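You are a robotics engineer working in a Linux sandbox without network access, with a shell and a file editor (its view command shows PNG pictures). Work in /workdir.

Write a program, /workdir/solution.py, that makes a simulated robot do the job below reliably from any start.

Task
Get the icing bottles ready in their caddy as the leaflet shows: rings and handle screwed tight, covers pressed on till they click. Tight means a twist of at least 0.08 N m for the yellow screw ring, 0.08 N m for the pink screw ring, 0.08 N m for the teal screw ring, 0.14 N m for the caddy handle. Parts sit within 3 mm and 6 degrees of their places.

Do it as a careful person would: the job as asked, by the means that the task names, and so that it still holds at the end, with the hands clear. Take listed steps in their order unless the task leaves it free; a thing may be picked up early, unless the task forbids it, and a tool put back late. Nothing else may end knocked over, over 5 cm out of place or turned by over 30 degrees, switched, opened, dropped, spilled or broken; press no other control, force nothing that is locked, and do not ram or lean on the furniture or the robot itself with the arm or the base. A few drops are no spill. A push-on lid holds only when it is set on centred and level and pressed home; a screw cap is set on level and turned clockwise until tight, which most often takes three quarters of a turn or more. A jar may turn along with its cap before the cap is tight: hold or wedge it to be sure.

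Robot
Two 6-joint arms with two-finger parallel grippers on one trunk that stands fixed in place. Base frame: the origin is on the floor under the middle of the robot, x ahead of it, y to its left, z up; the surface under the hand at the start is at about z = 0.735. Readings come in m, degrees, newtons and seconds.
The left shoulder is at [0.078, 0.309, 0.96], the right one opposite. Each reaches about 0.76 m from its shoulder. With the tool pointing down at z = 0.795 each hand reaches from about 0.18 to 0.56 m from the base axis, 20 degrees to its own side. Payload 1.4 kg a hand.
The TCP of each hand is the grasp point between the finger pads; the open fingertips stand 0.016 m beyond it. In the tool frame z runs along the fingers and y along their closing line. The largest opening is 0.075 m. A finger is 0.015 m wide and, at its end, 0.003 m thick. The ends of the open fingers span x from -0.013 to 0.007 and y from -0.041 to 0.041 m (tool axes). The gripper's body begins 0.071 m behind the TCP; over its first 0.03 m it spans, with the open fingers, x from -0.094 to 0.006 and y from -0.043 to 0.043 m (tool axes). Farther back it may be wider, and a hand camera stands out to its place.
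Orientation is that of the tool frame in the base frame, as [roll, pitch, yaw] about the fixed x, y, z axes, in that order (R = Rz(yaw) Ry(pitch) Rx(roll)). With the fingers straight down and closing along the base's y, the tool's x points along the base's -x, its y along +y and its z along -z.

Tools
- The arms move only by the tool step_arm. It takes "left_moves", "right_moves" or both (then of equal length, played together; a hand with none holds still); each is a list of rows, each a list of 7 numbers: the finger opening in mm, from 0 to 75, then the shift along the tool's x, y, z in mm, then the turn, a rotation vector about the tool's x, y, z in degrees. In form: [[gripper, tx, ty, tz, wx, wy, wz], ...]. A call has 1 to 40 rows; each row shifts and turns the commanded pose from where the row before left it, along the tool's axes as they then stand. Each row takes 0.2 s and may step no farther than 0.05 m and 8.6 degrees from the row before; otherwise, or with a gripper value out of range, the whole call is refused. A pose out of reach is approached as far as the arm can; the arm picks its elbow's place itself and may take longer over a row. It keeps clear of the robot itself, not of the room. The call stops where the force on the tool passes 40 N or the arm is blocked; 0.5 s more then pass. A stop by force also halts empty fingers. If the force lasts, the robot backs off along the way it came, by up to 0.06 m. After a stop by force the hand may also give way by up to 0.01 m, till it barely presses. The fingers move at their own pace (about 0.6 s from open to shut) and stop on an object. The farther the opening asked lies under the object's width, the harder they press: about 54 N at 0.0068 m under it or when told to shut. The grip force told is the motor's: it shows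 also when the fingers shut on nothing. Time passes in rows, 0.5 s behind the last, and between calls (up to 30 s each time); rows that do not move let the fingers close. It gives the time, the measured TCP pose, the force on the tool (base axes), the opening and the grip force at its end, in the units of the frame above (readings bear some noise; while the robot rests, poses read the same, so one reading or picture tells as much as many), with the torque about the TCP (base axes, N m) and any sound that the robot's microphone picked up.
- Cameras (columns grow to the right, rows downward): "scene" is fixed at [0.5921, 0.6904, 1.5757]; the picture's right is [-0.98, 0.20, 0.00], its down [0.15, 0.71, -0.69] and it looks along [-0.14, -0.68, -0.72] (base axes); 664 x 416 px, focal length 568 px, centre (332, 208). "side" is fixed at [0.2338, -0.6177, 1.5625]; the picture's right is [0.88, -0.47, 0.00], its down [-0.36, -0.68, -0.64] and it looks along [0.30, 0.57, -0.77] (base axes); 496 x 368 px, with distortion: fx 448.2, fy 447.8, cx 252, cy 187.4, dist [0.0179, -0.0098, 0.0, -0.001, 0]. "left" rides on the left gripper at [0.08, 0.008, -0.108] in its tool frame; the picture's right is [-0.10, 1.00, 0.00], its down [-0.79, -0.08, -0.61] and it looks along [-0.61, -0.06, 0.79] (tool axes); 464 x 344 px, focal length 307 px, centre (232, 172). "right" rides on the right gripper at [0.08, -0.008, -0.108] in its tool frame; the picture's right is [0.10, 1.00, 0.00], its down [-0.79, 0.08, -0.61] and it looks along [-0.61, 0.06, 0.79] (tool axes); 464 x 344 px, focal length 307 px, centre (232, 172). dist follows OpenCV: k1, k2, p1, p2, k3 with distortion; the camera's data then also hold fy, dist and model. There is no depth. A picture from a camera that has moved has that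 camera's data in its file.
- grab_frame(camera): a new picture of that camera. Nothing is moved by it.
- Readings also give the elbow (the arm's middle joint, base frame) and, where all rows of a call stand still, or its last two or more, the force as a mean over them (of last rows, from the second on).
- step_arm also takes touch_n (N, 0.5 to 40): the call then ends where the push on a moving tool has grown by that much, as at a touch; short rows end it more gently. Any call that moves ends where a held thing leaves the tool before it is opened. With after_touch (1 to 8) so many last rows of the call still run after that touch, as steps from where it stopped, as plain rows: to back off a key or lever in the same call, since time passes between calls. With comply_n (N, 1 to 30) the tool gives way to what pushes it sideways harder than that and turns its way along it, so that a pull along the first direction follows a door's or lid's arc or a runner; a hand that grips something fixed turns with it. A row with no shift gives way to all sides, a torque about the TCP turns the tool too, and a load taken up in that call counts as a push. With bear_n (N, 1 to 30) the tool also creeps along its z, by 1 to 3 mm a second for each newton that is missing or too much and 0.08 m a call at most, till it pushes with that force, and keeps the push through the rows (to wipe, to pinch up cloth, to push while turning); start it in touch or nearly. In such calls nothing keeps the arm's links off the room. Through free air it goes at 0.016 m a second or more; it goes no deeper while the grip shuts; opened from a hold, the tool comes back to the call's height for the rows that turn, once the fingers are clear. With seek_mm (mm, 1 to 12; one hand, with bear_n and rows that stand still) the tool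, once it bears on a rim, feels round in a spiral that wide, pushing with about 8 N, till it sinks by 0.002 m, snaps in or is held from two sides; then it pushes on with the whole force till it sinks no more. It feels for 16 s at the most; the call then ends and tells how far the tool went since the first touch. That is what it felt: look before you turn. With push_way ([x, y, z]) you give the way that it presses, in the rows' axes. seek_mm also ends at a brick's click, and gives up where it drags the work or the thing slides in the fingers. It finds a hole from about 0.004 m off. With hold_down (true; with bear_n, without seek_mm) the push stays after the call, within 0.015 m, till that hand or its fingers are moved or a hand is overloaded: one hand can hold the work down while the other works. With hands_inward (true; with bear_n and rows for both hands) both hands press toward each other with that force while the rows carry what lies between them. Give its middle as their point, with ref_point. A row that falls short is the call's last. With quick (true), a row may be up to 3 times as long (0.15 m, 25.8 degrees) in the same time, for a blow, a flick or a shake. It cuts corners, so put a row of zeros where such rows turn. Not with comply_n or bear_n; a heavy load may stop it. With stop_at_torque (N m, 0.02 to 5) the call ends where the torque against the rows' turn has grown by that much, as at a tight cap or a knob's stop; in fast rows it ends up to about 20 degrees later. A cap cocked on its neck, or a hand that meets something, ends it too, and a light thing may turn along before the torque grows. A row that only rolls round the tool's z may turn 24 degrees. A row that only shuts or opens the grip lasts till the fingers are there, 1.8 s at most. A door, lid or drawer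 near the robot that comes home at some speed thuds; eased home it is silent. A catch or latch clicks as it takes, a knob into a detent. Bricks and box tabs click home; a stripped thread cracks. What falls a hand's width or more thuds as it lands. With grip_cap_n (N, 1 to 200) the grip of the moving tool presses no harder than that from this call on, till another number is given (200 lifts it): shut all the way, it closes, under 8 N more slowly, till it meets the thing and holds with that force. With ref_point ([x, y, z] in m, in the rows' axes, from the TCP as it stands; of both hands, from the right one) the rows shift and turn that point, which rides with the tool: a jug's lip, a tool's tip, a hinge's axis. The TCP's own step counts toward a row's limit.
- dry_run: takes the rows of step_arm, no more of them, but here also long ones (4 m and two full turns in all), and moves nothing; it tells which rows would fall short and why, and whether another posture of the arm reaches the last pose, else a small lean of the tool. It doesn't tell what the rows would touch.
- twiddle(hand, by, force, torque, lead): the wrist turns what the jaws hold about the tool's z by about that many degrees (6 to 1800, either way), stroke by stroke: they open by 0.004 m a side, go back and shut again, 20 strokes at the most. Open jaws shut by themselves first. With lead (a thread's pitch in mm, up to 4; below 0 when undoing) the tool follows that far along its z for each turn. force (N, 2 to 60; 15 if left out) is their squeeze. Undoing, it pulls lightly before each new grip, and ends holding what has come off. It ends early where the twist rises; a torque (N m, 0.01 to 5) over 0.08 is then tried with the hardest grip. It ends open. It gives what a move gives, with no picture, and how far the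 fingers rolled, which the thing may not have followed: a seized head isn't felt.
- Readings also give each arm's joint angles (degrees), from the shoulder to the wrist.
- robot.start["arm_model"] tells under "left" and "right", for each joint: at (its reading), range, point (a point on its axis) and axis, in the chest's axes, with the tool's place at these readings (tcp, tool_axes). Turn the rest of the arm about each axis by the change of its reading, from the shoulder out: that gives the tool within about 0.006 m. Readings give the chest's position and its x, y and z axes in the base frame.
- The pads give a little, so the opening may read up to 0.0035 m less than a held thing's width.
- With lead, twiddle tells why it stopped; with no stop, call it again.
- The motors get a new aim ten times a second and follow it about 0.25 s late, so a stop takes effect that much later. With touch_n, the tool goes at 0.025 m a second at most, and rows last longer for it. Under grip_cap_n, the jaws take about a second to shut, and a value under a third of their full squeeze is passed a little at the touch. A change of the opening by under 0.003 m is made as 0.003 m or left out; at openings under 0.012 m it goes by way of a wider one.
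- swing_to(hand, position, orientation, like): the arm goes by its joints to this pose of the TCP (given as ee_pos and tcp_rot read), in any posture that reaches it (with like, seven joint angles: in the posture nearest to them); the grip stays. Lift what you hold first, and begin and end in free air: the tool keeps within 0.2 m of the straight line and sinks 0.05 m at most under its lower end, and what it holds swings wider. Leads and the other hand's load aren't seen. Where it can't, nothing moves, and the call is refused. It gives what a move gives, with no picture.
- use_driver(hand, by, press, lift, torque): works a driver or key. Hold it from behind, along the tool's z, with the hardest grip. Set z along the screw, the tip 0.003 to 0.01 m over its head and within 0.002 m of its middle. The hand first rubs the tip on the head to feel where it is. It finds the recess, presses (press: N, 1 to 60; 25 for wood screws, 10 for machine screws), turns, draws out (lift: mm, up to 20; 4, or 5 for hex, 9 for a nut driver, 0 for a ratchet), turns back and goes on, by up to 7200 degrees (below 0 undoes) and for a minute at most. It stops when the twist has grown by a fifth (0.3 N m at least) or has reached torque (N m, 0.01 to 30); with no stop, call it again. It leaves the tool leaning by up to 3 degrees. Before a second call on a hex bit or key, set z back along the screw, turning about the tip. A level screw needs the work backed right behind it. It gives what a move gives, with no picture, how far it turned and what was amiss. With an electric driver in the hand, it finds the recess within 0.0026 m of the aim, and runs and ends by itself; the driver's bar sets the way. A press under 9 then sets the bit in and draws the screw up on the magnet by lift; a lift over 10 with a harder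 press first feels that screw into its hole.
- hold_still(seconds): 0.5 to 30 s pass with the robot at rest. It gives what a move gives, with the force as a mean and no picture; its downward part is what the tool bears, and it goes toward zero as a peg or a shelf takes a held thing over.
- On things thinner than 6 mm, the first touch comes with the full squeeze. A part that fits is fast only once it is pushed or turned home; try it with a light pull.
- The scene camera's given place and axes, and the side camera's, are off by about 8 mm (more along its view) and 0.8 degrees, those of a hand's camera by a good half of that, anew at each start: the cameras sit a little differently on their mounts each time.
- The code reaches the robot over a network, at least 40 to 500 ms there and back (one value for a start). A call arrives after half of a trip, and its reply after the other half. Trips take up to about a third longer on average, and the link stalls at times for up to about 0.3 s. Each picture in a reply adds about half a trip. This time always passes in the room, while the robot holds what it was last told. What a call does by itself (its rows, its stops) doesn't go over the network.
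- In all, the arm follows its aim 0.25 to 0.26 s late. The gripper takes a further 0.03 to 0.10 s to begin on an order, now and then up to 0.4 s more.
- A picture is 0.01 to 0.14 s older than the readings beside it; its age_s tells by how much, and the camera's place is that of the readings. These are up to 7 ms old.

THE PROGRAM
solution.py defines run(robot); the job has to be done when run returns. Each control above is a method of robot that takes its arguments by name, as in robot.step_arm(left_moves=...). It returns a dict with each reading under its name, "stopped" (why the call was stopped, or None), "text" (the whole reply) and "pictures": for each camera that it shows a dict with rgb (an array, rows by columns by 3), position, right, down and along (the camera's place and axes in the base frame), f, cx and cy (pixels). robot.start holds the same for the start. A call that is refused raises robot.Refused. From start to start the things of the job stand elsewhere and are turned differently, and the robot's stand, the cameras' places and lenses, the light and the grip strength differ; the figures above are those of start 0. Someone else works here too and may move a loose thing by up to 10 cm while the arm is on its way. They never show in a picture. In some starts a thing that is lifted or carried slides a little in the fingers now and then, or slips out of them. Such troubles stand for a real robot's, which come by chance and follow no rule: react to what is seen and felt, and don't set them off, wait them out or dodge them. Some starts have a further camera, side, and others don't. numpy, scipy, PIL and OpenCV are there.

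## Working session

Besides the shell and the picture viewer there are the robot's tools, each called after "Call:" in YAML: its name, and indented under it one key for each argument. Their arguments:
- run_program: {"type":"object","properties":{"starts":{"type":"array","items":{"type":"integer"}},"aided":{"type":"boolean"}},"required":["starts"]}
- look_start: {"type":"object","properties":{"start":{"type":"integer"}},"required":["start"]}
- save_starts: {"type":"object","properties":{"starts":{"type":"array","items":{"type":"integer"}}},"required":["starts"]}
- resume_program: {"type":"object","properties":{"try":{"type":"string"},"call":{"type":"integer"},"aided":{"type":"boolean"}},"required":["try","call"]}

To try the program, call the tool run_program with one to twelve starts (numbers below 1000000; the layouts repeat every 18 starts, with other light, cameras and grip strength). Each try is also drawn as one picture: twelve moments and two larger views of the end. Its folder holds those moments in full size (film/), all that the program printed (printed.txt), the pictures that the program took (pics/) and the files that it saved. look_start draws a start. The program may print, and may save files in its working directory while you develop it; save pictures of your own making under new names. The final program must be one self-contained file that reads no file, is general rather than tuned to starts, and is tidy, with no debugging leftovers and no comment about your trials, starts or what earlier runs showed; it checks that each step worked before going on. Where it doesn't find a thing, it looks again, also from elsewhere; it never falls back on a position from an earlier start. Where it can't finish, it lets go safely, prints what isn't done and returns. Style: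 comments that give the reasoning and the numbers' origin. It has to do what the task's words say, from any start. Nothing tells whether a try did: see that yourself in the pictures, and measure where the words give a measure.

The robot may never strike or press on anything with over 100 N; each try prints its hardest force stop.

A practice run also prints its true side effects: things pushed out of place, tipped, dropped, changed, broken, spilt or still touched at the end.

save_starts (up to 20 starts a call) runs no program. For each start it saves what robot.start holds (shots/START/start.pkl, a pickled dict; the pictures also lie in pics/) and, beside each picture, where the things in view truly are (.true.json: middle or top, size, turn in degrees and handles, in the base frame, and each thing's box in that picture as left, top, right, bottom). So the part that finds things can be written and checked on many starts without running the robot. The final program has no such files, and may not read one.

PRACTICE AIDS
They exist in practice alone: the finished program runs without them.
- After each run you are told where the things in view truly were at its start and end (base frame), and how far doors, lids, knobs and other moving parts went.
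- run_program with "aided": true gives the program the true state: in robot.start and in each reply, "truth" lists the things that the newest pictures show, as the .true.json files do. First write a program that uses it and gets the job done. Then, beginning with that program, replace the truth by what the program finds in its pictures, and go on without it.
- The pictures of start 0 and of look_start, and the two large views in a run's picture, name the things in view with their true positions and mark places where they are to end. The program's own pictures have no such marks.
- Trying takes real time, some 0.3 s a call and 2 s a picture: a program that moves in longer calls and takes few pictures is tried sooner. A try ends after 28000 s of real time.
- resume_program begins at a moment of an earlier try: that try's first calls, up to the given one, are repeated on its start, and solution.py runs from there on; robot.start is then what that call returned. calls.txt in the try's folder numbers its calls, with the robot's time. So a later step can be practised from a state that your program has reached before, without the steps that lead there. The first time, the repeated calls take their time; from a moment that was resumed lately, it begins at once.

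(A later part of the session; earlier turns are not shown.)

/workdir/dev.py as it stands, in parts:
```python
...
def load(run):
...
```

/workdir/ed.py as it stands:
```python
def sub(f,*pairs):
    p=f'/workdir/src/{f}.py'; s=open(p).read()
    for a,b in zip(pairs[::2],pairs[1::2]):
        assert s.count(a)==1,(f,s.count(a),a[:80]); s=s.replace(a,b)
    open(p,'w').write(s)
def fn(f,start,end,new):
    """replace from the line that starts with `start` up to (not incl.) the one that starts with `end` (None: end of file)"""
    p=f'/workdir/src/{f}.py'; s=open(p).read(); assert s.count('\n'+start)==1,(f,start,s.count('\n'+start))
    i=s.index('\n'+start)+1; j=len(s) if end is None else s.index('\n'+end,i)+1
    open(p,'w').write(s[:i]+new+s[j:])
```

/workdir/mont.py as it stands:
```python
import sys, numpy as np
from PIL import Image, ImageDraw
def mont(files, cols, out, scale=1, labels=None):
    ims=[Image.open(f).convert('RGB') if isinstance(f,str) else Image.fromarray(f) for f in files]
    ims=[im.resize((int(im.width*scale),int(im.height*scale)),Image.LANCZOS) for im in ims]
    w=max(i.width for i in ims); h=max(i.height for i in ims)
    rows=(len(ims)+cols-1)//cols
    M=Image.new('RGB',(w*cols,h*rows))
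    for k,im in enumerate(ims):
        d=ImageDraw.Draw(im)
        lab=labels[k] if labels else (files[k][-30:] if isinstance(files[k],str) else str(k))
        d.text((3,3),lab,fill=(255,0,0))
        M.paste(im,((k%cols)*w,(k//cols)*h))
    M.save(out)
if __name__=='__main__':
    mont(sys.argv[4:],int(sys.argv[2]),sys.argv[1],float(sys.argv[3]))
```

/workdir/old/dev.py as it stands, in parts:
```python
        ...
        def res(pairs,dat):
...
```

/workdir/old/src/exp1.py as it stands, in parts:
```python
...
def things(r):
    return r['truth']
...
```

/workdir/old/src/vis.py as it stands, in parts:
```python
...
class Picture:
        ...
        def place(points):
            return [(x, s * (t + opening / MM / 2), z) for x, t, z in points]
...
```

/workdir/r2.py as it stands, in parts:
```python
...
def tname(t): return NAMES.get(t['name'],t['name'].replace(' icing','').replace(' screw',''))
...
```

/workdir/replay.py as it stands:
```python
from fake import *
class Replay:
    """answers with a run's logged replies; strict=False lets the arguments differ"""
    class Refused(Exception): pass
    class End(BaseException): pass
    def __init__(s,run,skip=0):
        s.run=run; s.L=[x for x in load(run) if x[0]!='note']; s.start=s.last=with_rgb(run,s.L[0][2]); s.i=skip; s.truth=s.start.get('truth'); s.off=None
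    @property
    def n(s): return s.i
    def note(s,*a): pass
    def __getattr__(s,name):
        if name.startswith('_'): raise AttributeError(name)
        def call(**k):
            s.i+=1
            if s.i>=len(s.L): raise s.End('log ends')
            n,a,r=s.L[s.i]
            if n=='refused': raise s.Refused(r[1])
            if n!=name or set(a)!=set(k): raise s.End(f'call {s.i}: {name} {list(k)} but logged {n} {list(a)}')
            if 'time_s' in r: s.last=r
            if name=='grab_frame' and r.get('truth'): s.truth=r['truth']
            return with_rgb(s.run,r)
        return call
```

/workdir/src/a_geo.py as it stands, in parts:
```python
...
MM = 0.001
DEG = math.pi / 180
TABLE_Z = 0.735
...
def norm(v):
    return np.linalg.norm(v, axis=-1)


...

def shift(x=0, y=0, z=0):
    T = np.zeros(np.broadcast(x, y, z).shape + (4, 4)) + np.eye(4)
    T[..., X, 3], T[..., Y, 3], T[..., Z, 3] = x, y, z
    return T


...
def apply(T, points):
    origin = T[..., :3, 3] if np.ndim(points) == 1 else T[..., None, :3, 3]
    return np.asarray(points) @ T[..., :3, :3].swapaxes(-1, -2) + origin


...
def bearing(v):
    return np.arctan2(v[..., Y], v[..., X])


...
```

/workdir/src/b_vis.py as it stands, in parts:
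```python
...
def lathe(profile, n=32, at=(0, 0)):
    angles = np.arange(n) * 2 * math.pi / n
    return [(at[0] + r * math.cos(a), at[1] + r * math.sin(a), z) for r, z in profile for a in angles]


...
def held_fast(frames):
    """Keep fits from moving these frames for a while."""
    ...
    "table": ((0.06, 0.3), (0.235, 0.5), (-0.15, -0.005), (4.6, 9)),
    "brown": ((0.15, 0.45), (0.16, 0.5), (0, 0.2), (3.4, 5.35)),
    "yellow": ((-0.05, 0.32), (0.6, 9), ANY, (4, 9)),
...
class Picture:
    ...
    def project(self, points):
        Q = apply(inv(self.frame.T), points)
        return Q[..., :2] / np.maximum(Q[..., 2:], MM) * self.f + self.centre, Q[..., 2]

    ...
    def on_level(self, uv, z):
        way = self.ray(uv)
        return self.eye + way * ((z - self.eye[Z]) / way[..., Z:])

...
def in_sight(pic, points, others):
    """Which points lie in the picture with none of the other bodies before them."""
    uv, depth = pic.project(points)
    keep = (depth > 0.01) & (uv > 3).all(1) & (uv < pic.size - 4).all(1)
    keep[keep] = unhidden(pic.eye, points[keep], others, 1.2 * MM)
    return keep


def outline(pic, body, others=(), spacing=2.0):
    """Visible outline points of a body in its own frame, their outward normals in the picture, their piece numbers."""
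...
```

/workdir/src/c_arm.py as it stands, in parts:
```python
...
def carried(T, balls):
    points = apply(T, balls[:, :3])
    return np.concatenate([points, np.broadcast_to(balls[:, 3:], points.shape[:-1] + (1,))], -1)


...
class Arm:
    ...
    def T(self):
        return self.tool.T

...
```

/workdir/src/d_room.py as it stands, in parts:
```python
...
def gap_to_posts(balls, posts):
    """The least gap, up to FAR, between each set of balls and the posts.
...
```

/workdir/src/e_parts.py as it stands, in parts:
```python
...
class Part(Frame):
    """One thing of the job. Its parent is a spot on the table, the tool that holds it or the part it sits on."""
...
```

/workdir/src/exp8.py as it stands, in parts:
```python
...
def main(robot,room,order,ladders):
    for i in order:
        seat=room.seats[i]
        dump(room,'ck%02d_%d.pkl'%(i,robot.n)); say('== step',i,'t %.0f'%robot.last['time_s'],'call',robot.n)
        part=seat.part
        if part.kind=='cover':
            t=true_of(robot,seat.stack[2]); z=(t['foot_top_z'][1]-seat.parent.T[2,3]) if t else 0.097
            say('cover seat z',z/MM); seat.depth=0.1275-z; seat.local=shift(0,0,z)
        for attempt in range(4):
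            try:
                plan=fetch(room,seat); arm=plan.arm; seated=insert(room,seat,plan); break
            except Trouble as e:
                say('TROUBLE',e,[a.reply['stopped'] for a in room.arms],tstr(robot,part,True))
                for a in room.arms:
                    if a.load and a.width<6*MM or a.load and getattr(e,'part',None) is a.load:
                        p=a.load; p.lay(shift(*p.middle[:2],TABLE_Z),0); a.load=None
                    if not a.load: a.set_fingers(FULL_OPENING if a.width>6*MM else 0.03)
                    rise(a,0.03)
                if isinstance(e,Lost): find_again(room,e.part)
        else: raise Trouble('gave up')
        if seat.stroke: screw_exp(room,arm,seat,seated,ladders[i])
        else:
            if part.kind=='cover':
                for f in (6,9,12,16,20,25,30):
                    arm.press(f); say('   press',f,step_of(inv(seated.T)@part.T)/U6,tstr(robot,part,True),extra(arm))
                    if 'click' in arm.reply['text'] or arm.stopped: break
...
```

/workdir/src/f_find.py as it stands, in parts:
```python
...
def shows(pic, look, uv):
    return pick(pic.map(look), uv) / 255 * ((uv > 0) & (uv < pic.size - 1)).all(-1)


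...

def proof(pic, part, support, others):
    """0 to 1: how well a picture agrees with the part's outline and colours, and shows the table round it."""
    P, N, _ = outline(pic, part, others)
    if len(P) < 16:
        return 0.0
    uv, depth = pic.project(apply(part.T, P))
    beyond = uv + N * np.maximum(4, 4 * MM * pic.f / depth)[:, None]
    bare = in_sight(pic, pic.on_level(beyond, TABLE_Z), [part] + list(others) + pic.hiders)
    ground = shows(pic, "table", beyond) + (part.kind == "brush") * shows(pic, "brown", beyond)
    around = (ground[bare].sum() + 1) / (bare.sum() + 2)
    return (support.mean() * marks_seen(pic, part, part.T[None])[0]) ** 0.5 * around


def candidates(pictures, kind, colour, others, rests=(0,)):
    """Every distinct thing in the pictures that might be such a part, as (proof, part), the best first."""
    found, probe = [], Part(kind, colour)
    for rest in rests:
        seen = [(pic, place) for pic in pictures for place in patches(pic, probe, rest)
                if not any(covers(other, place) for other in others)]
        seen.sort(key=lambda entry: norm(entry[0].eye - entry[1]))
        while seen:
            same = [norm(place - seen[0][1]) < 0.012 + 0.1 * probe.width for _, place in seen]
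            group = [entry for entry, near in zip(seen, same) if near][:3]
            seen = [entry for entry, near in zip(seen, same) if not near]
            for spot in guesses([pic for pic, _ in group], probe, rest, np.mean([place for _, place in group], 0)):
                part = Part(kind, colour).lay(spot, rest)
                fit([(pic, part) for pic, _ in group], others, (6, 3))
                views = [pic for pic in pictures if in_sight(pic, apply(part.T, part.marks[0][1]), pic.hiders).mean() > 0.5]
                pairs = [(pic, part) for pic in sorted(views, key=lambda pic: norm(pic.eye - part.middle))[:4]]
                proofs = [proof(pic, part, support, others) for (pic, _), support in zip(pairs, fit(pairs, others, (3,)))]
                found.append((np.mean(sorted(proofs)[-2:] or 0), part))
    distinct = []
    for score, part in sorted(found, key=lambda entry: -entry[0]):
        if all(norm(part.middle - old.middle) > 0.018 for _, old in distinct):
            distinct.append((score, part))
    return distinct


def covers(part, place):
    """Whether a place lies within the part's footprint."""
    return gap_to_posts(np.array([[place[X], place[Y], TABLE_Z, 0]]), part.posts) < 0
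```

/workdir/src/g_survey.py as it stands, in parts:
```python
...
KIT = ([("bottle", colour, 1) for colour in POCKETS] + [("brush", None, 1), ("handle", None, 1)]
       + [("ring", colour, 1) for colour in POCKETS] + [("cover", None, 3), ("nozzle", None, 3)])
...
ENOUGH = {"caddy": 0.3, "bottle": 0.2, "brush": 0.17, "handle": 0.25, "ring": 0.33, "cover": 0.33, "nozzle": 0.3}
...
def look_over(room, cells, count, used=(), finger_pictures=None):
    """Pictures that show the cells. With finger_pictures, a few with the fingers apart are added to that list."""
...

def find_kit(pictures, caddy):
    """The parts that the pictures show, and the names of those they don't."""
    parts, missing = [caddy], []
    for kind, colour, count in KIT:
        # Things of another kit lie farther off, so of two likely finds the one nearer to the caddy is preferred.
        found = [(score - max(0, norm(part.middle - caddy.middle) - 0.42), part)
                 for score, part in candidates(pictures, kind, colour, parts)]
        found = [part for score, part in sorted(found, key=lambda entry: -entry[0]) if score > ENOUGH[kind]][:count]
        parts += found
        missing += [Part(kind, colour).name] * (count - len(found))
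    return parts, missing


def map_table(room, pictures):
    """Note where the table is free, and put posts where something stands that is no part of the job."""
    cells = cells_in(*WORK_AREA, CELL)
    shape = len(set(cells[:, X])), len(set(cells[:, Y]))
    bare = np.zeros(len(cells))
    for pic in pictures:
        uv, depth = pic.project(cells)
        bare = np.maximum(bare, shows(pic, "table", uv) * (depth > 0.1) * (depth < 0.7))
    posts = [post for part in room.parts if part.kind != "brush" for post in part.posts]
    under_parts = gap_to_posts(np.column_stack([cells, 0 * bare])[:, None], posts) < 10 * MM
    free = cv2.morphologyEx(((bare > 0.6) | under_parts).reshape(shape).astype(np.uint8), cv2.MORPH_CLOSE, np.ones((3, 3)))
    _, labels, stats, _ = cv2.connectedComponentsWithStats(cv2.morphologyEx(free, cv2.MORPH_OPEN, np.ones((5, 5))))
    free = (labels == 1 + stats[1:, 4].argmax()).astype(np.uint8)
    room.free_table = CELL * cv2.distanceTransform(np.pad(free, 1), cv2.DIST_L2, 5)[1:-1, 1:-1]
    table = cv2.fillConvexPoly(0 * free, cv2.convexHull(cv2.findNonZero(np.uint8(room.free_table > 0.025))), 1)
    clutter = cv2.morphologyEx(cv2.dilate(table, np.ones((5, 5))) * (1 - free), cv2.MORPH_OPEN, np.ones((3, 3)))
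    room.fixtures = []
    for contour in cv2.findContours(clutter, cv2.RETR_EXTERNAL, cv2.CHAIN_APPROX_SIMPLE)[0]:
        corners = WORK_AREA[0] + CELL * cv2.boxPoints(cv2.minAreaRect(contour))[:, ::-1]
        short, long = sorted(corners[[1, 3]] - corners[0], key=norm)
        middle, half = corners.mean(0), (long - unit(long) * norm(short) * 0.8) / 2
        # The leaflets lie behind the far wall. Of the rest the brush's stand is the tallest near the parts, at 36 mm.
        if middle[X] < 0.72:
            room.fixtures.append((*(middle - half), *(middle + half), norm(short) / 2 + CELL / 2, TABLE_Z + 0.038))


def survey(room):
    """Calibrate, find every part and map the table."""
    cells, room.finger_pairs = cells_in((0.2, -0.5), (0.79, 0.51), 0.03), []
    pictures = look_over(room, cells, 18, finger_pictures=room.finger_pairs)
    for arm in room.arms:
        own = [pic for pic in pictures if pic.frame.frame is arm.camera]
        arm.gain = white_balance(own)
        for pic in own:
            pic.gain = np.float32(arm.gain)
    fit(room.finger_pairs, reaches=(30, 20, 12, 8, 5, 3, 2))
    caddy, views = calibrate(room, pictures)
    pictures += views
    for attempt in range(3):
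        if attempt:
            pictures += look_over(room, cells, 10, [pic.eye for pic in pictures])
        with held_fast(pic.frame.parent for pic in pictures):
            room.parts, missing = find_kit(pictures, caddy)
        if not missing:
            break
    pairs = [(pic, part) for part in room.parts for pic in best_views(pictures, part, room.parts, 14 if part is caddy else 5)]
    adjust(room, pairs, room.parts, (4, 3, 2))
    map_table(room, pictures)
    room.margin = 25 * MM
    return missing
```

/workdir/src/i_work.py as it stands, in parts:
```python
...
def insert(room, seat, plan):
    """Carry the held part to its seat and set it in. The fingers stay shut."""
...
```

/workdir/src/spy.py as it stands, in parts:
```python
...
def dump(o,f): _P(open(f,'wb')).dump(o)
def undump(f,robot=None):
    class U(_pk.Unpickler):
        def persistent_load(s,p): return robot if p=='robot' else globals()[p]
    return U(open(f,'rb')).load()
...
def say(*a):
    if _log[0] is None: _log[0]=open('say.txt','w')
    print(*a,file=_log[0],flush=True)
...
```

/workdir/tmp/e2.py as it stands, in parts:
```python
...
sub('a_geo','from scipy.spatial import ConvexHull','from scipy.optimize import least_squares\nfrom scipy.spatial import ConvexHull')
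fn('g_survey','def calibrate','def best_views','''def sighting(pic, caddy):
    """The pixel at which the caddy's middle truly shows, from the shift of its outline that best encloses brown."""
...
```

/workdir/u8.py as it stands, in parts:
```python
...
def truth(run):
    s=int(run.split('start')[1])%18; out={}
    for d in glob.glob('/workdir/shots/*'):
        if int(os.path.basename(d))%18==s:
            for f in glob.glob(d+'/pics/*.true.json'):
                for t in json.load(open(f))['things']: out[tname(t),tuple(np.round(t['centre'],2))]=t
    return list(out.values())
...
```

```bash
cd /workdir && cat > u9.py <<'EOF'
from dev import *
import itertools
rows=[r for f in glob.glob('runs/*/ev.pkl') for r in pickle.load(open(f,'rb'))]
for r in rows:
    for e in r['ev']:
        if e is None: continue
        g=e['ground']; a,b,w,br=e['tones'].T
        washed=(br>5.15)&(a>0.0)&(a<0.3)&(b>0.1)&(b<0.5)&(w<0.02)
        e['ar']=[(g.sum()+1)/(len(g)+2),(np.maximum(g,washed).sum()+1)/(len(g)+2)]
def pr(e,glare,geo,p,q):
    if e is None: return 0
    m=np.array(e['marks']); m=np.prod(m+0.05)**(1/len(m)) if geo else m.mean()
    return (e['sup']*m)**.5*e['ar'][glare]**p
def agg(r,n,k,*v): 
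    p=sorted(pr(e,*v) for e in r['ev'][:n]); return np.mean(p[-k:] or 0)-max(0,r['far']-0.42)
for kind in('nozzle','cover','ring','bottle','brush','handle'):
    R=[r for r in rows if r['kind']==kind]; res=[]
    for v in itertools.product(((4,2),(6,2),(7,3)),(0,1),(0,1),(1,2),(0,)):
        sc=np.array([agg(r,*v[0],*v[1:]) for r in R]); T=np.array([r['err']<0.012 for r in R]); run=np.array([r['run'] for r in R])
        t=np.sort(sc[T]); f=np.sort(sc[~T])[::-1]; per=np.sort([sc[T&(run==x)].min()/max(sc[~T&(run==x)].max(initial=0),.01) for x in set(run)])
        res.append((t[:3].mean()/f[:3].mean(),v,t[:3].round(2),f[:3].round(2),per[:3].round(1)))
    print(kind)
    for x in sorted(res,key=lambda x:-x[0])[:3]+[x for x in res if x[1] in(((4,2),0,0,1,0),((6,2),1,1,2,0),((6,2),1,1,1,0),((7,3),1,1,2,0))]: print('  %.2f'%x[0],*x[1:])
EOF
python3 u9.py
```

```text
nozzle
  1.30 ((4, 2), 1, 1, 2, 0) [0.36 0.38 0.39] [0.31 0.28 0.27] [1.3 1.7 1.9]
  1.29 ((6, 2), 0, 1, 2, 0) [0.32 0.38 0.4 ] [0.3  0.28 0.27] [1.2 1.8 1.8]
  1.28 ((6, 2), 1, 1, 2, 0) [0.36 0.4  0.4 ] [0.35 0.28 0.27] [1.3 1.7 1.7]
  1.02 ((4, 2), 0, 0, 1, 0) [0.26 0.35 0.37] [0.36 0.31 0.3 ] [0.9 1.2 1.4]
  1.18 ((6, 2), 1, 1, 1, 0) [0.38 0.4  0.43] [0.41 0.31 0.31] [1.3 1.5 1.5]
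  1.28 ((6, 2), 1, 1, 2, 0) [0.36 0.4  0.4 ] [0.35 0.28 0.27] [1.3 1.7 1.7]
  1.26 ((7, 3), 1, 1, 2, 0) [0.31 0.35 0.37] [0.32 0.27 0.23] [1.4 1.8 1.8]
cover
  1.21 ((7, 3), 0, 0, 2, 0) [0.43 0.43 0.45] [0.41 0.34 0.33] [1.  1.3 1.5]
  1.20 ((6, 2), 0, 0, 2, 0) [0.44 0.48 0.49] [0.44 0.37 0.37] [1.1 1.6 1.6]
  1.19 ((7, 3), 0, 1, 2, 0) [0.44 0.44 0.46] [0.43 0.35 0.34] [1.  1.3 1.5]
  1.08 ((4, 2), 0, 0, 1, 0) [0.44 0.45 0.48] [0.46 0.42 0.4 ] [1.  1.4 1.4]
  1.14 ((6, 2), 1, 1, 1, 0) [0.48 0.51 0.52] [0.48 0.44 0.42] [1.1 1.3 1.4]
  1.19 ((6, 2), 1, 1, 2, 0) [0.47 0.49 0.5 ] [0.45 0.39 0.39] [1.1 1.5 1.5]
  1.18 ((7, 3), 1, 1, 2, 0) [0.44 0.46 0.46] [0.43 0.37 0.35] [1.  1.4 1.5]
ring
  1.99 ((7, 3), 0, 0, 2, 0) [0.42 0.45 0.46] [0.24 0.21 0.21] [2.3 2.7 2.8]
  1.96 ((7, 3), 0, 1, 2, 0) [0.43 0.46 0.47] [0.25 0.22 0.22] [2.2 2.7 2.8]
  1.91 ((6, 2), 0, 0, 2, 0) [0.45 0.46 0.53] [0.27 0.26 0.22] [2.2 2.4 2.7]
  1.47 ((4, 2), 0, 0, 1, 0) [0.41 0.49 0.5 ] [0.34 0.31 0.3 ] [1.9 2.  2. ]
  1.50 ((6, 2), 1, 1, 1, 0) [0.49 0.53 0.57] [0.38 0.35 0.34] [1.8 1.9 1.9]
  1.79 ((6, 2), 1, 1, 2, 0) [0.48 0.51 0.55] [0.32 0.28 0.26] [2.1 2.1 2.6]
  1.85 ((7, 3), 1, 1, 2, 0) [0.45 0.49 0.5 ] [0.27 0.26 0.25] [2.2 2.4 2.5]
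bottle
  3.00 ((6, 2), 0, 1, 1, 0) [0.24 0.3  0.31] [0.11 0.09 0.08] [2.8 4.2 4.3]
  2.93 ((4, 2), 0, 1, 1, 0) [0.24 0.29 0.3 ] [0.11 0.09 0.08] [2.6 3.9 4.2]
  2.81 ((6, 2), 0, 0, 1, 0) [0.23 0.29 0.31] [0.11 0.09 0.09] [2.8 3.2 3.7]
  2.73 ((4, 2), 0, 0, 1, 0) [0.23 0.28 0.29] [0.11 0.09 0.09] [2.6 3.2 3.4]
  1.96 ((6, 2), 1, 1, 1, 0) [0.24 0.3  0.34] [0.17 0.14 0.14] [2.2 2.5 2.7]
  1.92 ((6, 2), 1, 1, 2, 0) [0.16 0.23 0.25] [0.14 0.11 0.09] [2.5 2.9 2.9]
  1.43 ((7, 3), 1, 1, 2, 0) [0.11 0.18 0.22] [0.14 0.11 0.11] [2.5 2.7 2.8]
brush
  7.17 ((7, 3), 0, 0, 2, 0) [0.18 0.19 0.2 ] [0.03 0.03 0.02] [ 8.9 11.9 13.5]
  5.63 ((4, 2), 0, 0, 2, 0) [0.23 0.25 0.25] [0.08 0.03 0.03] [ 3.3  8.3 16.4]
  5.09 ((6, 2), 0, 0, 2, 0) [0.23 0.25 0.25] [0.08 0.04 0.03] [ 3.3  8.3 11.4]
  3.36 ((4, 2), 0, 0, 1, 0) [0.26 0.29 0.29] [0.13 0.06 0.06] [2.2 4.6 7.9]
  2.22 ((6, 2), 1, 1, 1, 0) [0.22 0.29 0.31] [0.14 0.12 0.11] [1.6 3.5 3.6]
  3.18 ((6, 2), 1, 1, 2, 0) [0.19 0.22 0.27] [0.08 0.07 0.06] [2.4 4.9 6.1]
  3.05 ((7, 3), 1, 1, 2, 0) [0.16 0.18 0.21] [0.07 0.06 0.06] [4.4 4.5 5.7]
handle
  1.11 ((7, 3), 0, 1, 1, 0) [0.29 0.3  0.31] [0.3  0.26 0.26] [1.2 1.5 1.5]
  1.10 ((4, 2), 0, 1, 1, 0) [0.3  0.3  0.33] [0.31 0.28 0.27] [1.2 1.3 1.5]
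  1.06 ((4, 2), 1, 1, 1, 0) [0.3  0.33 0.33] [0.32 0.31 0.28] [1.3 1.3 1.5]
  1.05 ((4, 2), 0, 0, 1, 0) [0.29 0.3  0.32] [0.3  0.3  0.27] [1.1 1.3 1.3]
  1.03 ((6, 2), 1, 1, 1, 0) [0.32 0.33 0.33] [0.33 0.31 0.31] [1.1 1.1 1.3]
  0.85 ((6, 2), 1, 1, 2, 0) [0.24 0.24 0.26] [0.29 0.29 0.27] [1.  1.2 1.2]
  0.82 ((7, 3), 1, 1, 2, 0) [0.21 0.22 0.23] [0.29 0.27 0.24] [1.  1.3 1.4]
```

```bash
cd /workdir && cat > tmp/e3.py <<'EOF'
import sys; sys.path.insert(0,'/workdir')
from ed import *
sub('b_vis','''    "brown": ((0.15''','''    "glare": ((0, 0.3), (0.1, 0.5), (-9, 0.02), (5.25, 9)),
    "brown": ((0.15''')
fn('f_find','def proof','def candidates','''def proof(pic, part, support, others):
    """0 to 1: how well a picture agrees with the part's outline and with each of its marks, and shows the table round it."""
    P, N, _ = outline(pic, part, others)
    if len(P) < 16:
        return 0.0
    uv, depth = pic.project(apply(part.T, P))
    beyond = uv + N * np.maximum(4, 4 * MM * pic.f / depth)[:, None]
    bare = in_sight(pic, pic.on_level(beyond, TABLE_Z), [part] + list(others) + pic.hiders)
    ground = np.max([shows(pic, look, beyond) for look in ["table", "glare"] + ["brown"] * (part.kind == "brush")], 0)
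    around = (ground[bare].sum() + 1) / (bare.sum() + 2)
    marks = [shows(pic, look, pic.project(apply(part.T, points))[0]).mean() + 0.05 for look, points in part.marks]
    return (support.mean() * np.prod(marks) ** (1 / len(marks))) ** 0.5 * around


def stands_free(pictures, part):
    """The share of a line round the part that some picture shows as bare table. It tells small parts from bits of big ones."""
    line = np.array([point for x, y, _, radius in carried(part.T, part.balls) for point in lathe([(radius + 7 * MM, TABLE_Z)], 24, (x, y))])
    line = line[gap_to_posts(np.column_stack([line, 0 * line[:, X]])[:, None], part.posts) > 6 * MM]
    return np.max([shows(pic, "table", pic.project(line)[0]) for pic in pictures], 0).mean()


''')
sub('f_find','key=lambda pic: norm(pic.eye - part.middle))[:4]]','key=lambda pic: norm(pic.eye - part.middle))[:6]]')
sub('a_geo','def shift(x=0','def shift(x=0')
EOF
python3 tmp/e3.py && cat > u10.py <<'EOF'
from u8 import *
for f in sorted(glob.glob('/workdir/runs/*/cal.pkl'))[int(sys.argv[1])::2]:
    run=f.split('/')[-2]; room,keep=undump(f); pics=keep['pics']; parts=[keep['caddy']]; tr=truth(run); rows=[]
    with held_fast(p.frame.parent for p in pics):
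        for kind,colour,count in KIT:
            new=[]
            for score,part in candidates(pics,kind,colour,parts)[:count+5]:
                d=min([norm((part.middle-t['centre'])[:2]) for t in tr if tname(t)==part.name] or [9])
                views=[pic for pic in pics if in_sight(pic,apply(part.T,part.marks[0][1]),pic.hiders).mean()>0.5]
                views=sorted(views,key=lambda pic:norm(pic.eye-part.middle))
                rows.append(dict(run=run,kind=kind,score=score,err=d,at=part.middle,far=norm(part.middle-parts[0].middle),free=stands_free(views[:6] or pics,part),free2=stands_free(views or pics,part)))
                if d<0.012: new.append(part)
            parts+=new
    pickle.dump(rows,open(f'/workdir/runs/{run}/ev2.pkl','wb'))
EOF
(python3 u10.py 0 > tmp/o0.txt 2>&1 & python3 u10.py 1 > tmp/o1.txt 2>&1; wait); cat tmp/o0.txt tmp/o1.txt; cat > u11.py <<'EOF'
from dev import *
rows=[r for f in glob.glob('runs/*/ev2.pkl') for r in pickle.load(open(f,'rb'))]
for kind in('nozzle','cover','ring','bottle','brush','handle'):
    R=[r for r in rows if r['kind']==kind]; T=[r for r in R if r['err']<0.012]; F=[r for r in R if r['err']>=0.012]; sc=lambda r:r['score']-max(0,r['far']-0.42)
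    show=lambda L:' '.join('%.2f(%.2f %.2f)'%(sc(r),r['free'],r['free2']) for r in L)
    print(kind,len(T)); print('  T low',show(sorted(T,key=sc)[:6])); print('  T least free',show(sorted(T,key=lambda r:r['free'])[:6])); print('  F',show(sorted(F,key=sc)[::-1][:9]))
EOF
python3 u11.py
```

```text
nozzle 66
  T low 0.37(1.00 1.00) 0.40(1.00 1.00) 0.42(1.00 1.00) 0.42(1.00 1.00) 0.44(1.00 1.00) 0.44(1.00 1.00)
  T least free 0.67(1.00 1.00) 0.59(1.00 1.00) 0.57(1.00 1.00) 0.50(1.00 1.00) 0.42(1.00 1.00) 0.37(1.00 1.00)
  F 0.41(0.74 0.74) 0.31(0.47 0.51) 0.30(0.57 0.57) 0.30(0.57 0.57) 0.29(0.94 0.94) 0.29(0.95 0.95) 0.28(0.73 0.73) 0.28(0.74 0.74) 0.28(0.97 0.98)
cover 66
  T low 0.49(1.00 1.00) 0.51(1.00 1.00) 0.51(1.00 1.00) 0.54(1.00 1.00) 0.55(1.00 1.00) 0.56(1.00 1.00)
  T least free 0.61(0.88 1.00) 0.58(0.91 0.95) 0.73(0.92 1.00) 0.69(0.93 0.93) 0.62(0.95 0.95) 0.66(0.95 0.95)
  F 0.48(0.81 0.86) 0.44(0.85 0.88) 0.42(1.00 1.00) 0.41(0.79 0.80) 0.40(0.79 0.80) 0.40(0.50 0.50) 0.37(0.86 0.89) 0.37(0.56 0.57) 0.37(0.64 0.64)
ring 66
  T low 0.50(1.00 1.00) 0.56(1.00 1.00) 0.57(0.99 0.99) 0.59(1.00 1.00) 0.61(1.00 1.00) 0.61(0.90 0.90)
  T least free 0.68(0.80 0.93) 0.74(0.85 0.92) 0.69(0.87 0.87) 0.75(0.88 1.00) 0.64(0.89 0.89) 0.76(0.89 1.00)
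  F 0.37(0.54 0.54) 0.34(0.41 0.41) 0.34(0.46 0.46) 0.32(0.33 0.33) 0.27(0.54 0.54) 0.27(0.42 0.42) 0.27(0.62 0.65) 0.24(0.62 0.62) 0.21(0.42 0.42)
bottle 66
  T low 0.24(0.75 0.75) 0.30(0.99 0.99) 0.35(0.80 0.85) 0.35(0.78 0.78) 0.36(0.97 1.00) 0.37(0.92 0.92)
  T least free 0.24(0.75 0.75) 0.47(0.76 0.98) 0.35(0.78 0.78) 0.49(0.79 0.79) 0.59(0.80 0.96) 0.35(0.80 0.85)
  F 0.16(0.80 0.83) 0.13(1.00 1.00) 0.12(0.76 0.78) 0.11(0.68 0.76) 0.11(0.66 0.68) 0.10(0.92 0.92) 0.09(0.88 0.90) 0.09(0.95 0.95) 0.09(0.71 0.83)
brush 22
  T low 0.21(0.02 0.03) 0.28(0.09 0.21) 0.31(0.02 0.12) 0.35(0.21 0.30) 0.36(0.03 0.03) 0.36(0.03 0.13)
  T least free 0.44(0.00 0.00) 0.48(0.00 0.00) 0.36(0.00 0.00) 0.37(0.00 0.00) 0.43(0.00 0.00) 0.44(0.00 0.00)
  F 0.13(0.28 0.28) 0.12(0.60 0.60) 0.09(0.70 0.70) 0.08(0.76 0.84) 0.07(0.62 0.72) 0.07(1.00 1.00) 0.07(0.76 0.76) 0.06(0.53 0.60) 0.06(1.00 1.00)
handle 22
  T low 0.30(0.81 1.00) 0.33(0.86 0.86) 0.33(0.88 0.89) 0.33(0.97 0.97) 0.36(0.96 0.96) 0.37(0.91 0.91)
  T least free 0.30(0.81 1.00) 0.44(0.86 0.88) 0.33(0.86 0.86) 0.33(0.88 0.89) 0.37(0.91 0.91) 0.44(0.93 0.93)
  F 0.32(1.00 1.00) 0.31(0.50 0.50) 0.30(0.93 0.93) 0.30(0.50 0.51) 0.29(0.50 0.50) 0.28(0.50 0.50) 0.27(0.98 0.98) 0.25(0.80 0.95) 0.25(0.51 0.51)
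```

```bash
cd /workdir && cat > tmp/e4.py <<'EOF'
import sys; sys.path.insert(0,'/workdir')
from ed import *
fn('f_find','def stands_free','def candidates','''def stands_free(pictures, part, others):
    """0 to 1: whether the pictures together show bare table all round a part. That tells small parts from bits of big things."""
    line = np.vstack([lathe([(radius + 7 * MM, TABLE_Z)], 24, (x, y)) for x, y, _, radius in carried(part.T, part.balls)])
    posts = [post for each in [part] + list(others) for post in each.posts]
    line = line[gap_to_posts(np.column_stack([line, 0 * line[:, X]])[:, None], posts) > 6 * MM]
    bare = np.max([shows(pic, "table", pic.project(line)[0]) for pic in pictures], 0)
    return min(1, (bare.sum() + 1) / (0.9 * len(bare) + 1)) ** 2


''')
sub('f_find','''                found.append((np.mean(sorted(proofs)[-2:] or 0), part))
''','''                free = stands_free(views, part, others) if views and kind not in ("caddy", "bottle", "brush") else 1
                found.append((free * np.mean(sorted(proofs)[-2:] or 0), part))
''','''    """Whether a place lies within the part's footprint."""
    return gap_to_posts(np.array([[place[X], place[Y], TABLE_Z, 0]]), part.posts) < 0
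''','''    """Whether a place lies within the part's footprint. The brush's includes the near end of its stand."""
    stand = 34 * MM * (part.kind == "brush" and part.rest == 0)
    return gap_to_posts(np.array([[place[X], place[Y], TABLE_Z, 0]]), part.posts) < stand
''')
fn('g_survey','def find_kit','def map_table','''def find_kit(pictures, caddy):
    """The parts that the pictures show, the names of those they don't, and the places of finds that are in doubt."""
    parts, missing, doubtful = [caddy], [], []
    for kind, colour, count in KIT:
        # Things of another kit lie farther off, so of two likely finds the one nearer to the caddy is preferred.
        found = sorted(((score - max(0, norm(part.middle - caddy.middle) - 0.42), part)
                        for score, part in candidates(pictures, kind, colour, parts)), key=lambda entry: -entry[0])
        scores = [score for score, _ in found] + [0] * (count + 1)
        if scores[count - 1] < 1.25 * max(ENOUGH[kind], scores[count]):
            doubtful += [part.middle for _, part in found[count - 1:count + 1]]
        say('  kit', kind, colour, ' '.join('%.2f' % s for s in scores[:count + 1]))
        taken = [part for score, part in found[:count] if score > ENOUGH[kind]]
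        parts += taken
        missing += [Part(kind, colour).name] * (count - len(taken))
    return parts, missing, doubtful


''')
sub('g_survey','''    for attempt in range(3):
        if attempt:
            pictures += look_over(room, cells, 10, [pic.eye for pic in pictures])
        with held_fast(pic.frame.parent for pic in pictures):
            room.parts, missing = find_kit(pictures, caddy)
        if not missing:
            break
''','''    for attempt in range(4):
        with held_fast(pic.frame.parent for pic in pictures):
            room.parts, missing, doubtful = find_kit(pictures, caddy)
        if attempt == 3 or not missing and (attempt or not doubtful):
            break
        if doubtful:
            pictures += look_over(room, np.array(doubtful), len(doubtful) + 2, [pic.eye for pic in pictures])
        if missing:
            pictures += look_over(room, cells, 10, [pic.eye for pic in pictures])
''')
EOF
python3 tmp/e4.py && (python3 u10.py 0 > tmp/o0.txt 2>&1; true) & sleep 1; cd /workdir; sed -i 's/free=stands_free(views\[:6\] or pics,part),free2=stands_free(views or pics,part)/free=0,free2=0/' u10.py; awk '/^== step 13/{p=1} p' runs/019_start102/say.txt | cut -c1-190 | head -90
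```

```text
== step 13 brush t 2459 call 1087
pick brush left lean 8 cost 1.1 rest None
   fit@1091 bru 0.32(97) fix [ 0.6 -0.2  0.3] | err -
   fit@1093 bru 0.26(106) fix [0.2 0.2 0.1] | err -
   fit@1095 bru 0.23(140) fix [0.2 0.0 0.5] | err -
  at [-0.7 -0.0  0.1] [-0.7  0.8  1.2]
   fit@1100 bru 0.32(119) fix [-0.0  0.0 -0.0] | err -
  in hand [ 0.7  0.1 -2.0 -0.4  0.0  0.1] width 11.7 0.31
  lead 0 [inf inf]
  watch d 0.36 angle 96 az -117 elev 22 shown 1.00 arm 0.0 cost 4.8
  watch d 0.36 angle 106 az -67 elev 22 shown 1.00 arm 0.0 cost 5.2
   fit@1111 bru 0.53(71)/0.17(82)/0.54(66) cad 0.27(197)/0.36(184)/0.44(48) fix [-0.1  0.1  0.1] [-0.1 -0.4  0.1] [ 0.1 -1.0  0.2] | err -
  in hand [ 1.8  0.0 -2.0 -0.0  1.7  0.0] width 11.2 0.39
  over [-1.4 -2.9 17.0 -0.1  1.9 -0.2]
   fit@1116 bru 0.19(84)/0.55(70)/0.65(24) cad 0.35(182)/0.29(197)/0.38(44) fix [-0.1 -0.2 -0.0] [ 0.2 -0.4  0.2] [ 0.1 -0.6 -1.0] | err -
  in hand [ 1.5 -0.1 -1.5  0.2  1.7  0.0] width 11.2 0.38
  over [ 1.2  1.0  8.6 -0.1  0.3  0.2]
  dropped False [ 2.6  0.3  1.4 -0.6  0.2  0.1] [-1.9  1.5  3.1] -
  slid [ 9.4  2.9 25.5  0.4 -2.5 -0.2] [-0.9  1.3  3.4] -
  NO ENTRY
  watch d 0.39 angle 81 az -127 elev 28 shown 1.00 arm 0.0 cost 4.8
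  watch d 0.36 angle 103 az -77 elev 16 shown 1.00 arm 0.0 cost 5.0
   fit@1131 bru 0.50(56)/0.28(81)/0.49(130) cad 0.29(185)/0.28(180)/0.47(59) fix [ 0.0 -0.1  0.2] [-0.3  0.0  0.1] [-0.8 -1.0 -1.0] | err -
  in hand [ 1.9  0.0 -1.9  0.2  2.8  0.0] width 11.2 0.42
  over [ 8.8  3.0  9.0  2.8 10.2 -0.0]
   fit@1136 bru 0.21(83)/0.43(62)/0.61(32) cad 0.28(179)/0.30(182)/0.42(40) fix [-0.2  0.1  0.1] [-0.0 -0.4  0.2] [-0.3 -0.5 -0.8] | err -
  in hand [ 1.5 -0.1 -1.7  0.5  2.1 -0.0] width 11.2 0.35
  over [ 7.7 -3.4  7.0 -0.7 -1.4 -0.5]
   fit@1141 bru 0.43(62)/0.25(83)/0.60(30) cad 0.32(183)/0.31(179)/0.40(43) fix [ 0.2 -0.3  0.1] [-0.1 -0.5  0.1] [ 0.3 -0.5 -0.4] | err -
  in hand [ 1.6 -0.2 -1.8  0.6  2.1 -0.0] width 11.2 0.36
  over [ 6.2 -1.2  7.4 -0.3 -1.0 -0.2]
   fit@1146 bru 0.24(82)/0.43(61)/0.62(25) cad 0.30(178)/0.33(180)/0.45(44) fix [-0.1 -0.6  0.1] [ 0.2 -0.0  0.1] [ 0.6 -0.7  0.0] | err -
  in hand [ 1.7 -0.1 -1.9  0.5  2.1 -0.0] width 11.2 0.35
  over [ 3.5  0.8  6.6  0.1 -0.1 -0.3]
  dropped False [ 2.6  1.1  1.5 -0.0  0.2 -0.3] [-0.8  0.7  0.2] -
  slid [ 8.8  3.2 24.4  0.7 -2.4 -0.4] [-1.2  0.9  3.6] -
  NO ENTRY
  watch d 0.33 angle 102 az -117 elev 10 shown 1.00 arm 0.0 cost 4.8
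  watch d 0.42 angle 86 az -77 elev 34 shown 1.00 arm 0.0 cost 5.6
   fit@1162 bru 0.57(75)/0.21(56)/0.48(123) cad 0.20(193)/0.35(172)/0.35(56) fix [ 1.4 -0.4  0.7] [0.9 0.2 0.2] [-0.3 -0.4 -1.8] | err -
  in hand [ 1.8  0.0 -1.8  0.1  2.9  0.1] width 11.2 0.44
  over [ 3.7  2.0  7.6  3.1 10.9 -0.6]
   fit@1167 bru 0.21(66)/0.61(78)/0.63(25) cad 0.36(172)/0.24(194)/0.41(40) fix [ 0.9 -0.1  0.2] [0.6 0.0 0.8] [ 0.5  0.0 -1.3] | err -
  in hand [ 1.5 -0.1 -1.6  0.4  2.4  0.0] width 11.2 0.44
  over [ 8.5  1.4  6.5 -0.1 -1.8 -0.2]
   fit@1172 bru 0.60(77)/0.21(66)/0.64(25) cad 0.25(193)/0.36(173)/0.44(43) fix [0.7 0.2 0.8] [ 0.9 -0.0  0.1] [ 1.2 -0.0 -0.4] | err -
  in hand [ 1.5 -0.2 -1.6  0.7  2.3 -0.0] width 11.2 0.44
  over [ 5.6  3.0  6.7  0.4 -0.9 -0.1]
   fit@1177 bru 0.23(66)/0.61(77)/0.62(25) cad 0.36(174)/0.24(194)/0.41(43) fix [0.9 0.0 0.1] [0.4 0.2 0.6] [ 1.1  0.1 -0.5] | err -
  in hand [ 1.6 -0.1 -1.7  0.5  2.6  0.0] width 11.2 0.45
  over [ 4.7  2.9  6.9  0.6 -0.4 -0.1]
  dropped False [ 4.3  1.9  1.3  0.1 -0.2 -0.1] [-0.1  0.4  0.9] -
  slid [ 0.2  2.1 24.2  0.8 -1.2 -0.4] [-1.9  1.6  3.1] -
  NO ENTRY
  watch d 0.42 angle 77 az -127 elev 34 shown 1.00 arm 0.0 cost 5.7
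  watch d 0.36 angle 105 az -87 elev 16 shown 1.00 arm 0.0 cost 5.0
   fit@1191 bru 0.26(82)/0.46(44)/0.35(93) cad 0.23(180)/0.35(180)/0.38(58) fix [-0.4 -0.5  0.1] [0.4 0.2 0.1] [-0.2 -0.3 -1.4] | err -
  in hand [ 2.6  0.1 -0.5 -0.1 -2.6  0.1] width 11.2 0.33
  over [-8.2 -2.4  7.3  1.9  7.9 -0.4]
   fit@1196 bru 0.39(55)/0.31(80)/0.50(28) cad 0.36(178)/0.27(181)/0.43(49) fix [0.6 0.0 0.1] [-0.1 -0.1  0.2] [ 0.5  0.3 -1.2] | err -
  in hand [ 2.7 -0.0 -1.9 -0.6 -3.2  0.2] width 11.2 0.36
  over [-2.4 -1.3  6.1 -0.4  0.0  0.1]
  dropped False [ 4.5  0.7  1.8 -0.3 -1.1 -0.0] [-0.6  1.5  1.9] -
  slid [-6.6  1.6 24.2  0.7  0.6  0.0] [-1.8  1.0  3.4] -
  NO ENTRY
  watch d 0.39 angle 82 az -117 elev 28 shown 1.00 arm 0.0 cost 5.0
  watch d 0.42 angle 94 az -87 elev 22 shown 1.00 arm 0.0 cost 5.0
   fit@1210 bru 0.28(63)/0.47(58)/0.36(114) cad 0.33(175)/0.33(194)/0.37(85) fix [ 0.6 -0.3  0.1] [ 0.2 -0.2  0.2] [ 0.7 -0.3 -1.4] | err -
  in hand [  3.2  -0.4  -1.7  -0.8 -13.9   0.2] width 11.2 0.36
  over [-1.4 -3.4 13.0  0.9  3.3  0.2]
   fit@1215 bru 0.41(57)/0.23(62)/0.37(93) cad 0.29(194)/0.32(174)/0.43(65) fix [ 0.3 -0.2  0.3] [ 0.1  0.0 -0.0] [ 0.8 -0.0 -1.1] | err -
  in hand [  3.3  -0.4  -2.1  -0.7 -13.5   0.2] width 11.2 0.33
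  over [-3.0 -1.4  6.9 -0.3  0.9  0.1]
   fit@1220 bru 0.27(66)/0.45(64)/0.35(89) cad 0.33(171)/0.31(189)/0.44(65) fix [ 0.0 -0.2 -0.2] [-0.0 -0.4  0.2] [ 0.4 -1.0 -0.9] | err -
  in hand [  2.8  -0.4  -1.1  -0.7 -13.6   0.2] width 11.2 0.35
  over [ 1.1 -2.9  5.0 -0.2 -0.0 -0.2]
   fit@1225 bru 0.37(61)/0.20(63)/0.37(73) cad 0.33(193)/0.35(175)/0.44(71) fix [ 0.3 -0.4 -0.0] [ 0.1 -0.0 -0.0] [ 1.6  0.1 -0.4] | err -
  in hand [  3.1  -0.4  -1.5  -0.5 -13.2   0.2] width 11.2 0.31
  over [-11.9  -2.3   8.1  -0.7   2.5   0.1]
  dropped True [ 0.5  1.8  0.8 -0.1  0.3 -0.1] [-0.4  0.3  1.5] -
  slid [-5.3  1.1 12.2  0.1  0.5 -0.1] [-1.3  0.9  0.2] -
  entered [-4.0  1.2  2.3  0.0  0.7 -0.0] [0.1 1.0 0.1] -
   fit@1235 bru 0.29(38)/0.47(34)/0.35(95) cad 0.32(170)/0.30(188)/0.42(87) fix [-0.3 -0.6 -0.1] [ 0.1 -0.2  0.1] [ 0.1 -1.4 -0.4] | err -
  in hand [  3.1  -0.3  -1.5  -0.6 -14.6   0.2] width 11.2 0.35
  seen [-0.7 -0.8  2.2 -0.1 -0.7 -0.1]
  watch d 0.38 angle 83 az -117 elev 23 shown 1.00 arm 0.0 cost 3.8
   fit@1239 bru 0.39(79)/0.15(15) cad 0.32(189)/0.29(122) fix [-0.0 -0.4  0.3] [ 0.0 -0.9  0.4] | err -
  final [-0.2  1.2  3.1  0.5  0.2 -0.0] 0.33 -
```

View /workdir/runs/019_start102/film.png

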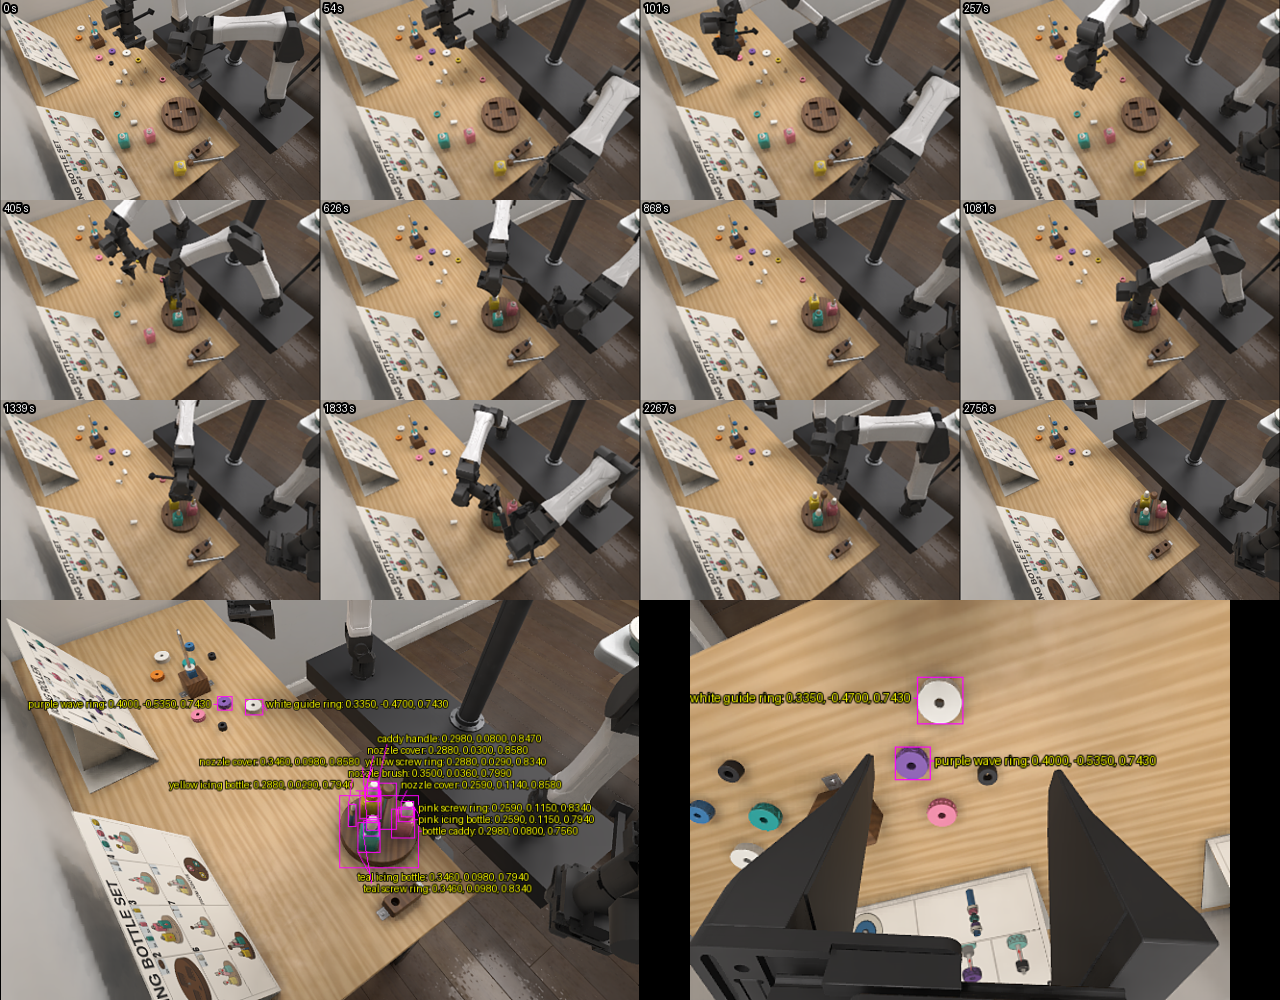

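```bash
cd /workdir && cat > u12.py <<'EOF'
from r2 import *
for f in sorted(glob.glob('runs/019_start102/ck*')):
    r=undump(f); c=r.parts[0]; print(f[-13:-4],c.T[:2,3]/MM,'%.0f'%(bearing(c.T[:3,0])/DEG),end=' | ')
fs=sorted(glob.glob('runs/019_start102/fits/*'))
mont([f for f in fs if f[-10:-6] in('1111','1131','1177','1225')],3,'tmp/p.png',0.45)
EOF
python3 u12.py; echo; grep -h "lead" runs/018_*/say.txt runs/019_*/say.txt | grep -c .;  grep "lead.*inf" runs/018_*/say.txt runs/019_*/say.txt | grep -v "inf.*inf.*inf\|[0-9] .*[0-9]\.[0-9] .*[0-9]\.[0-9]" | cut -c6-80
```

```text
/ck00_114 [331.8  55.6] 63 | /ck01_175 [331.6  56.2] 63 | /ck02_222 [331.8  55.2] 64 | /ck03_262 [331.5  54.5] 63 | /ck04_309 [331.7  55.4] 62 | /ck05_360 [331.1  55.2] 62 | /ck06_420 [332.0  55.1] 63 | /ck07_540 [332.6  55.2] 63 | /ck08_652 [332.0  54.6] 63 | /ck09_769 [332.3  54.9] 63 | /ck10_828 [331.9  54.5] 63 | /ck11_887 [332.3  55.8] 63 | /ck12_923 [331.8  54.7] 62 | ck13_1087 [331.5  55.3] 63 | 
152
018_start1/say.txt:  lead 0 [0.6 inf]
018_start1/say.txt:  lead 0 [0.4 inf]
018_start10/say.txt:  lead 0 [1.3 inf]
018_start10/say.txt:  lead 1 [inf 0.6]
018_start13/say.txt:  lead 0 [0.6 inf]
018_start13/say.txt:  lead 0 [0.4 inf]
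018_start14/say.txt:  lead 0 [0.7 inf]
018_start15/say.txt:  lead 0 [0.8 inf]
018_start16/say.txt:  lead 0 [1.1 inf]
018_start17/say.txt:  lead 0 [0.8 inf]
018_start17/say.txt:  lead 0 [0.6 inf]
018_start17/say.txt:  lead 0 [0.4 inf]
018_start17/say.txt:  lead 1 [inf 0.9]
018_start2/say.txt:  lead 0 [1.1 inf]
018_start2/say.txt:  lead 0 [0.8 inf]
018_start4/say.txt:  lead 0 [1.9 inf]
018_start4/say.txt:  lead 0 [1.0 inf]
018_start4/say.txt:  lead 0 [1.0 inf]
018_start5/say.txt:  lead 1 [inf 0.8]
018_start5/say.txt:  lead 0 [1.5 inf]
019_start100/say.txt:  lead 0 [1.0 inf]
019_start100/say.txt:  lead 1 [inf 0.6]
019_start100/say.txt:  lead 0 [0.9 inf]
019_start102/say.txt:  lead 0 [inf inf]
019_start103/say.txt:  lead 0 [0.7 inf]
019_start103/say.txt:  lead 0 [0.4 inf]
019_start103/say.txt:  lead 1 [inf 0.7]
019_start104/say.txt:  lead 0 [0.7 inf]
019_start104/say.txt:  lead 1 [inf 0.7]
019_start105/say.txt:  lead 1 [inf 0.8]
019_start105/say.txt:  lead 1 [inf 0.9]
019_start107/say.txt:  lead 0 [0.8 inf]
019_start107/say.txt:  lead 0 [0.6 inf]
019_start107/say.txt:  lead 0 [0.4 inf]
019_start107/say.txt:  lead 1 [inf 1.0]
019_start107/say.txt:  lead 1 [inf 1.5]
019_start108/say.txt:  lead 0 [0.8 inf]
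019_start108/say.txt:  lead 0 [1.1 inf]
019_start109/say.txt:  lead 0 [0.8 inf]
019_start110/say.txt:  lead 0 [1.1 inf]
019_start110/say.txt:  lead 0 [0.8 inf]
019_start110/say.txt:  lead 0 [0.6 inf]
```

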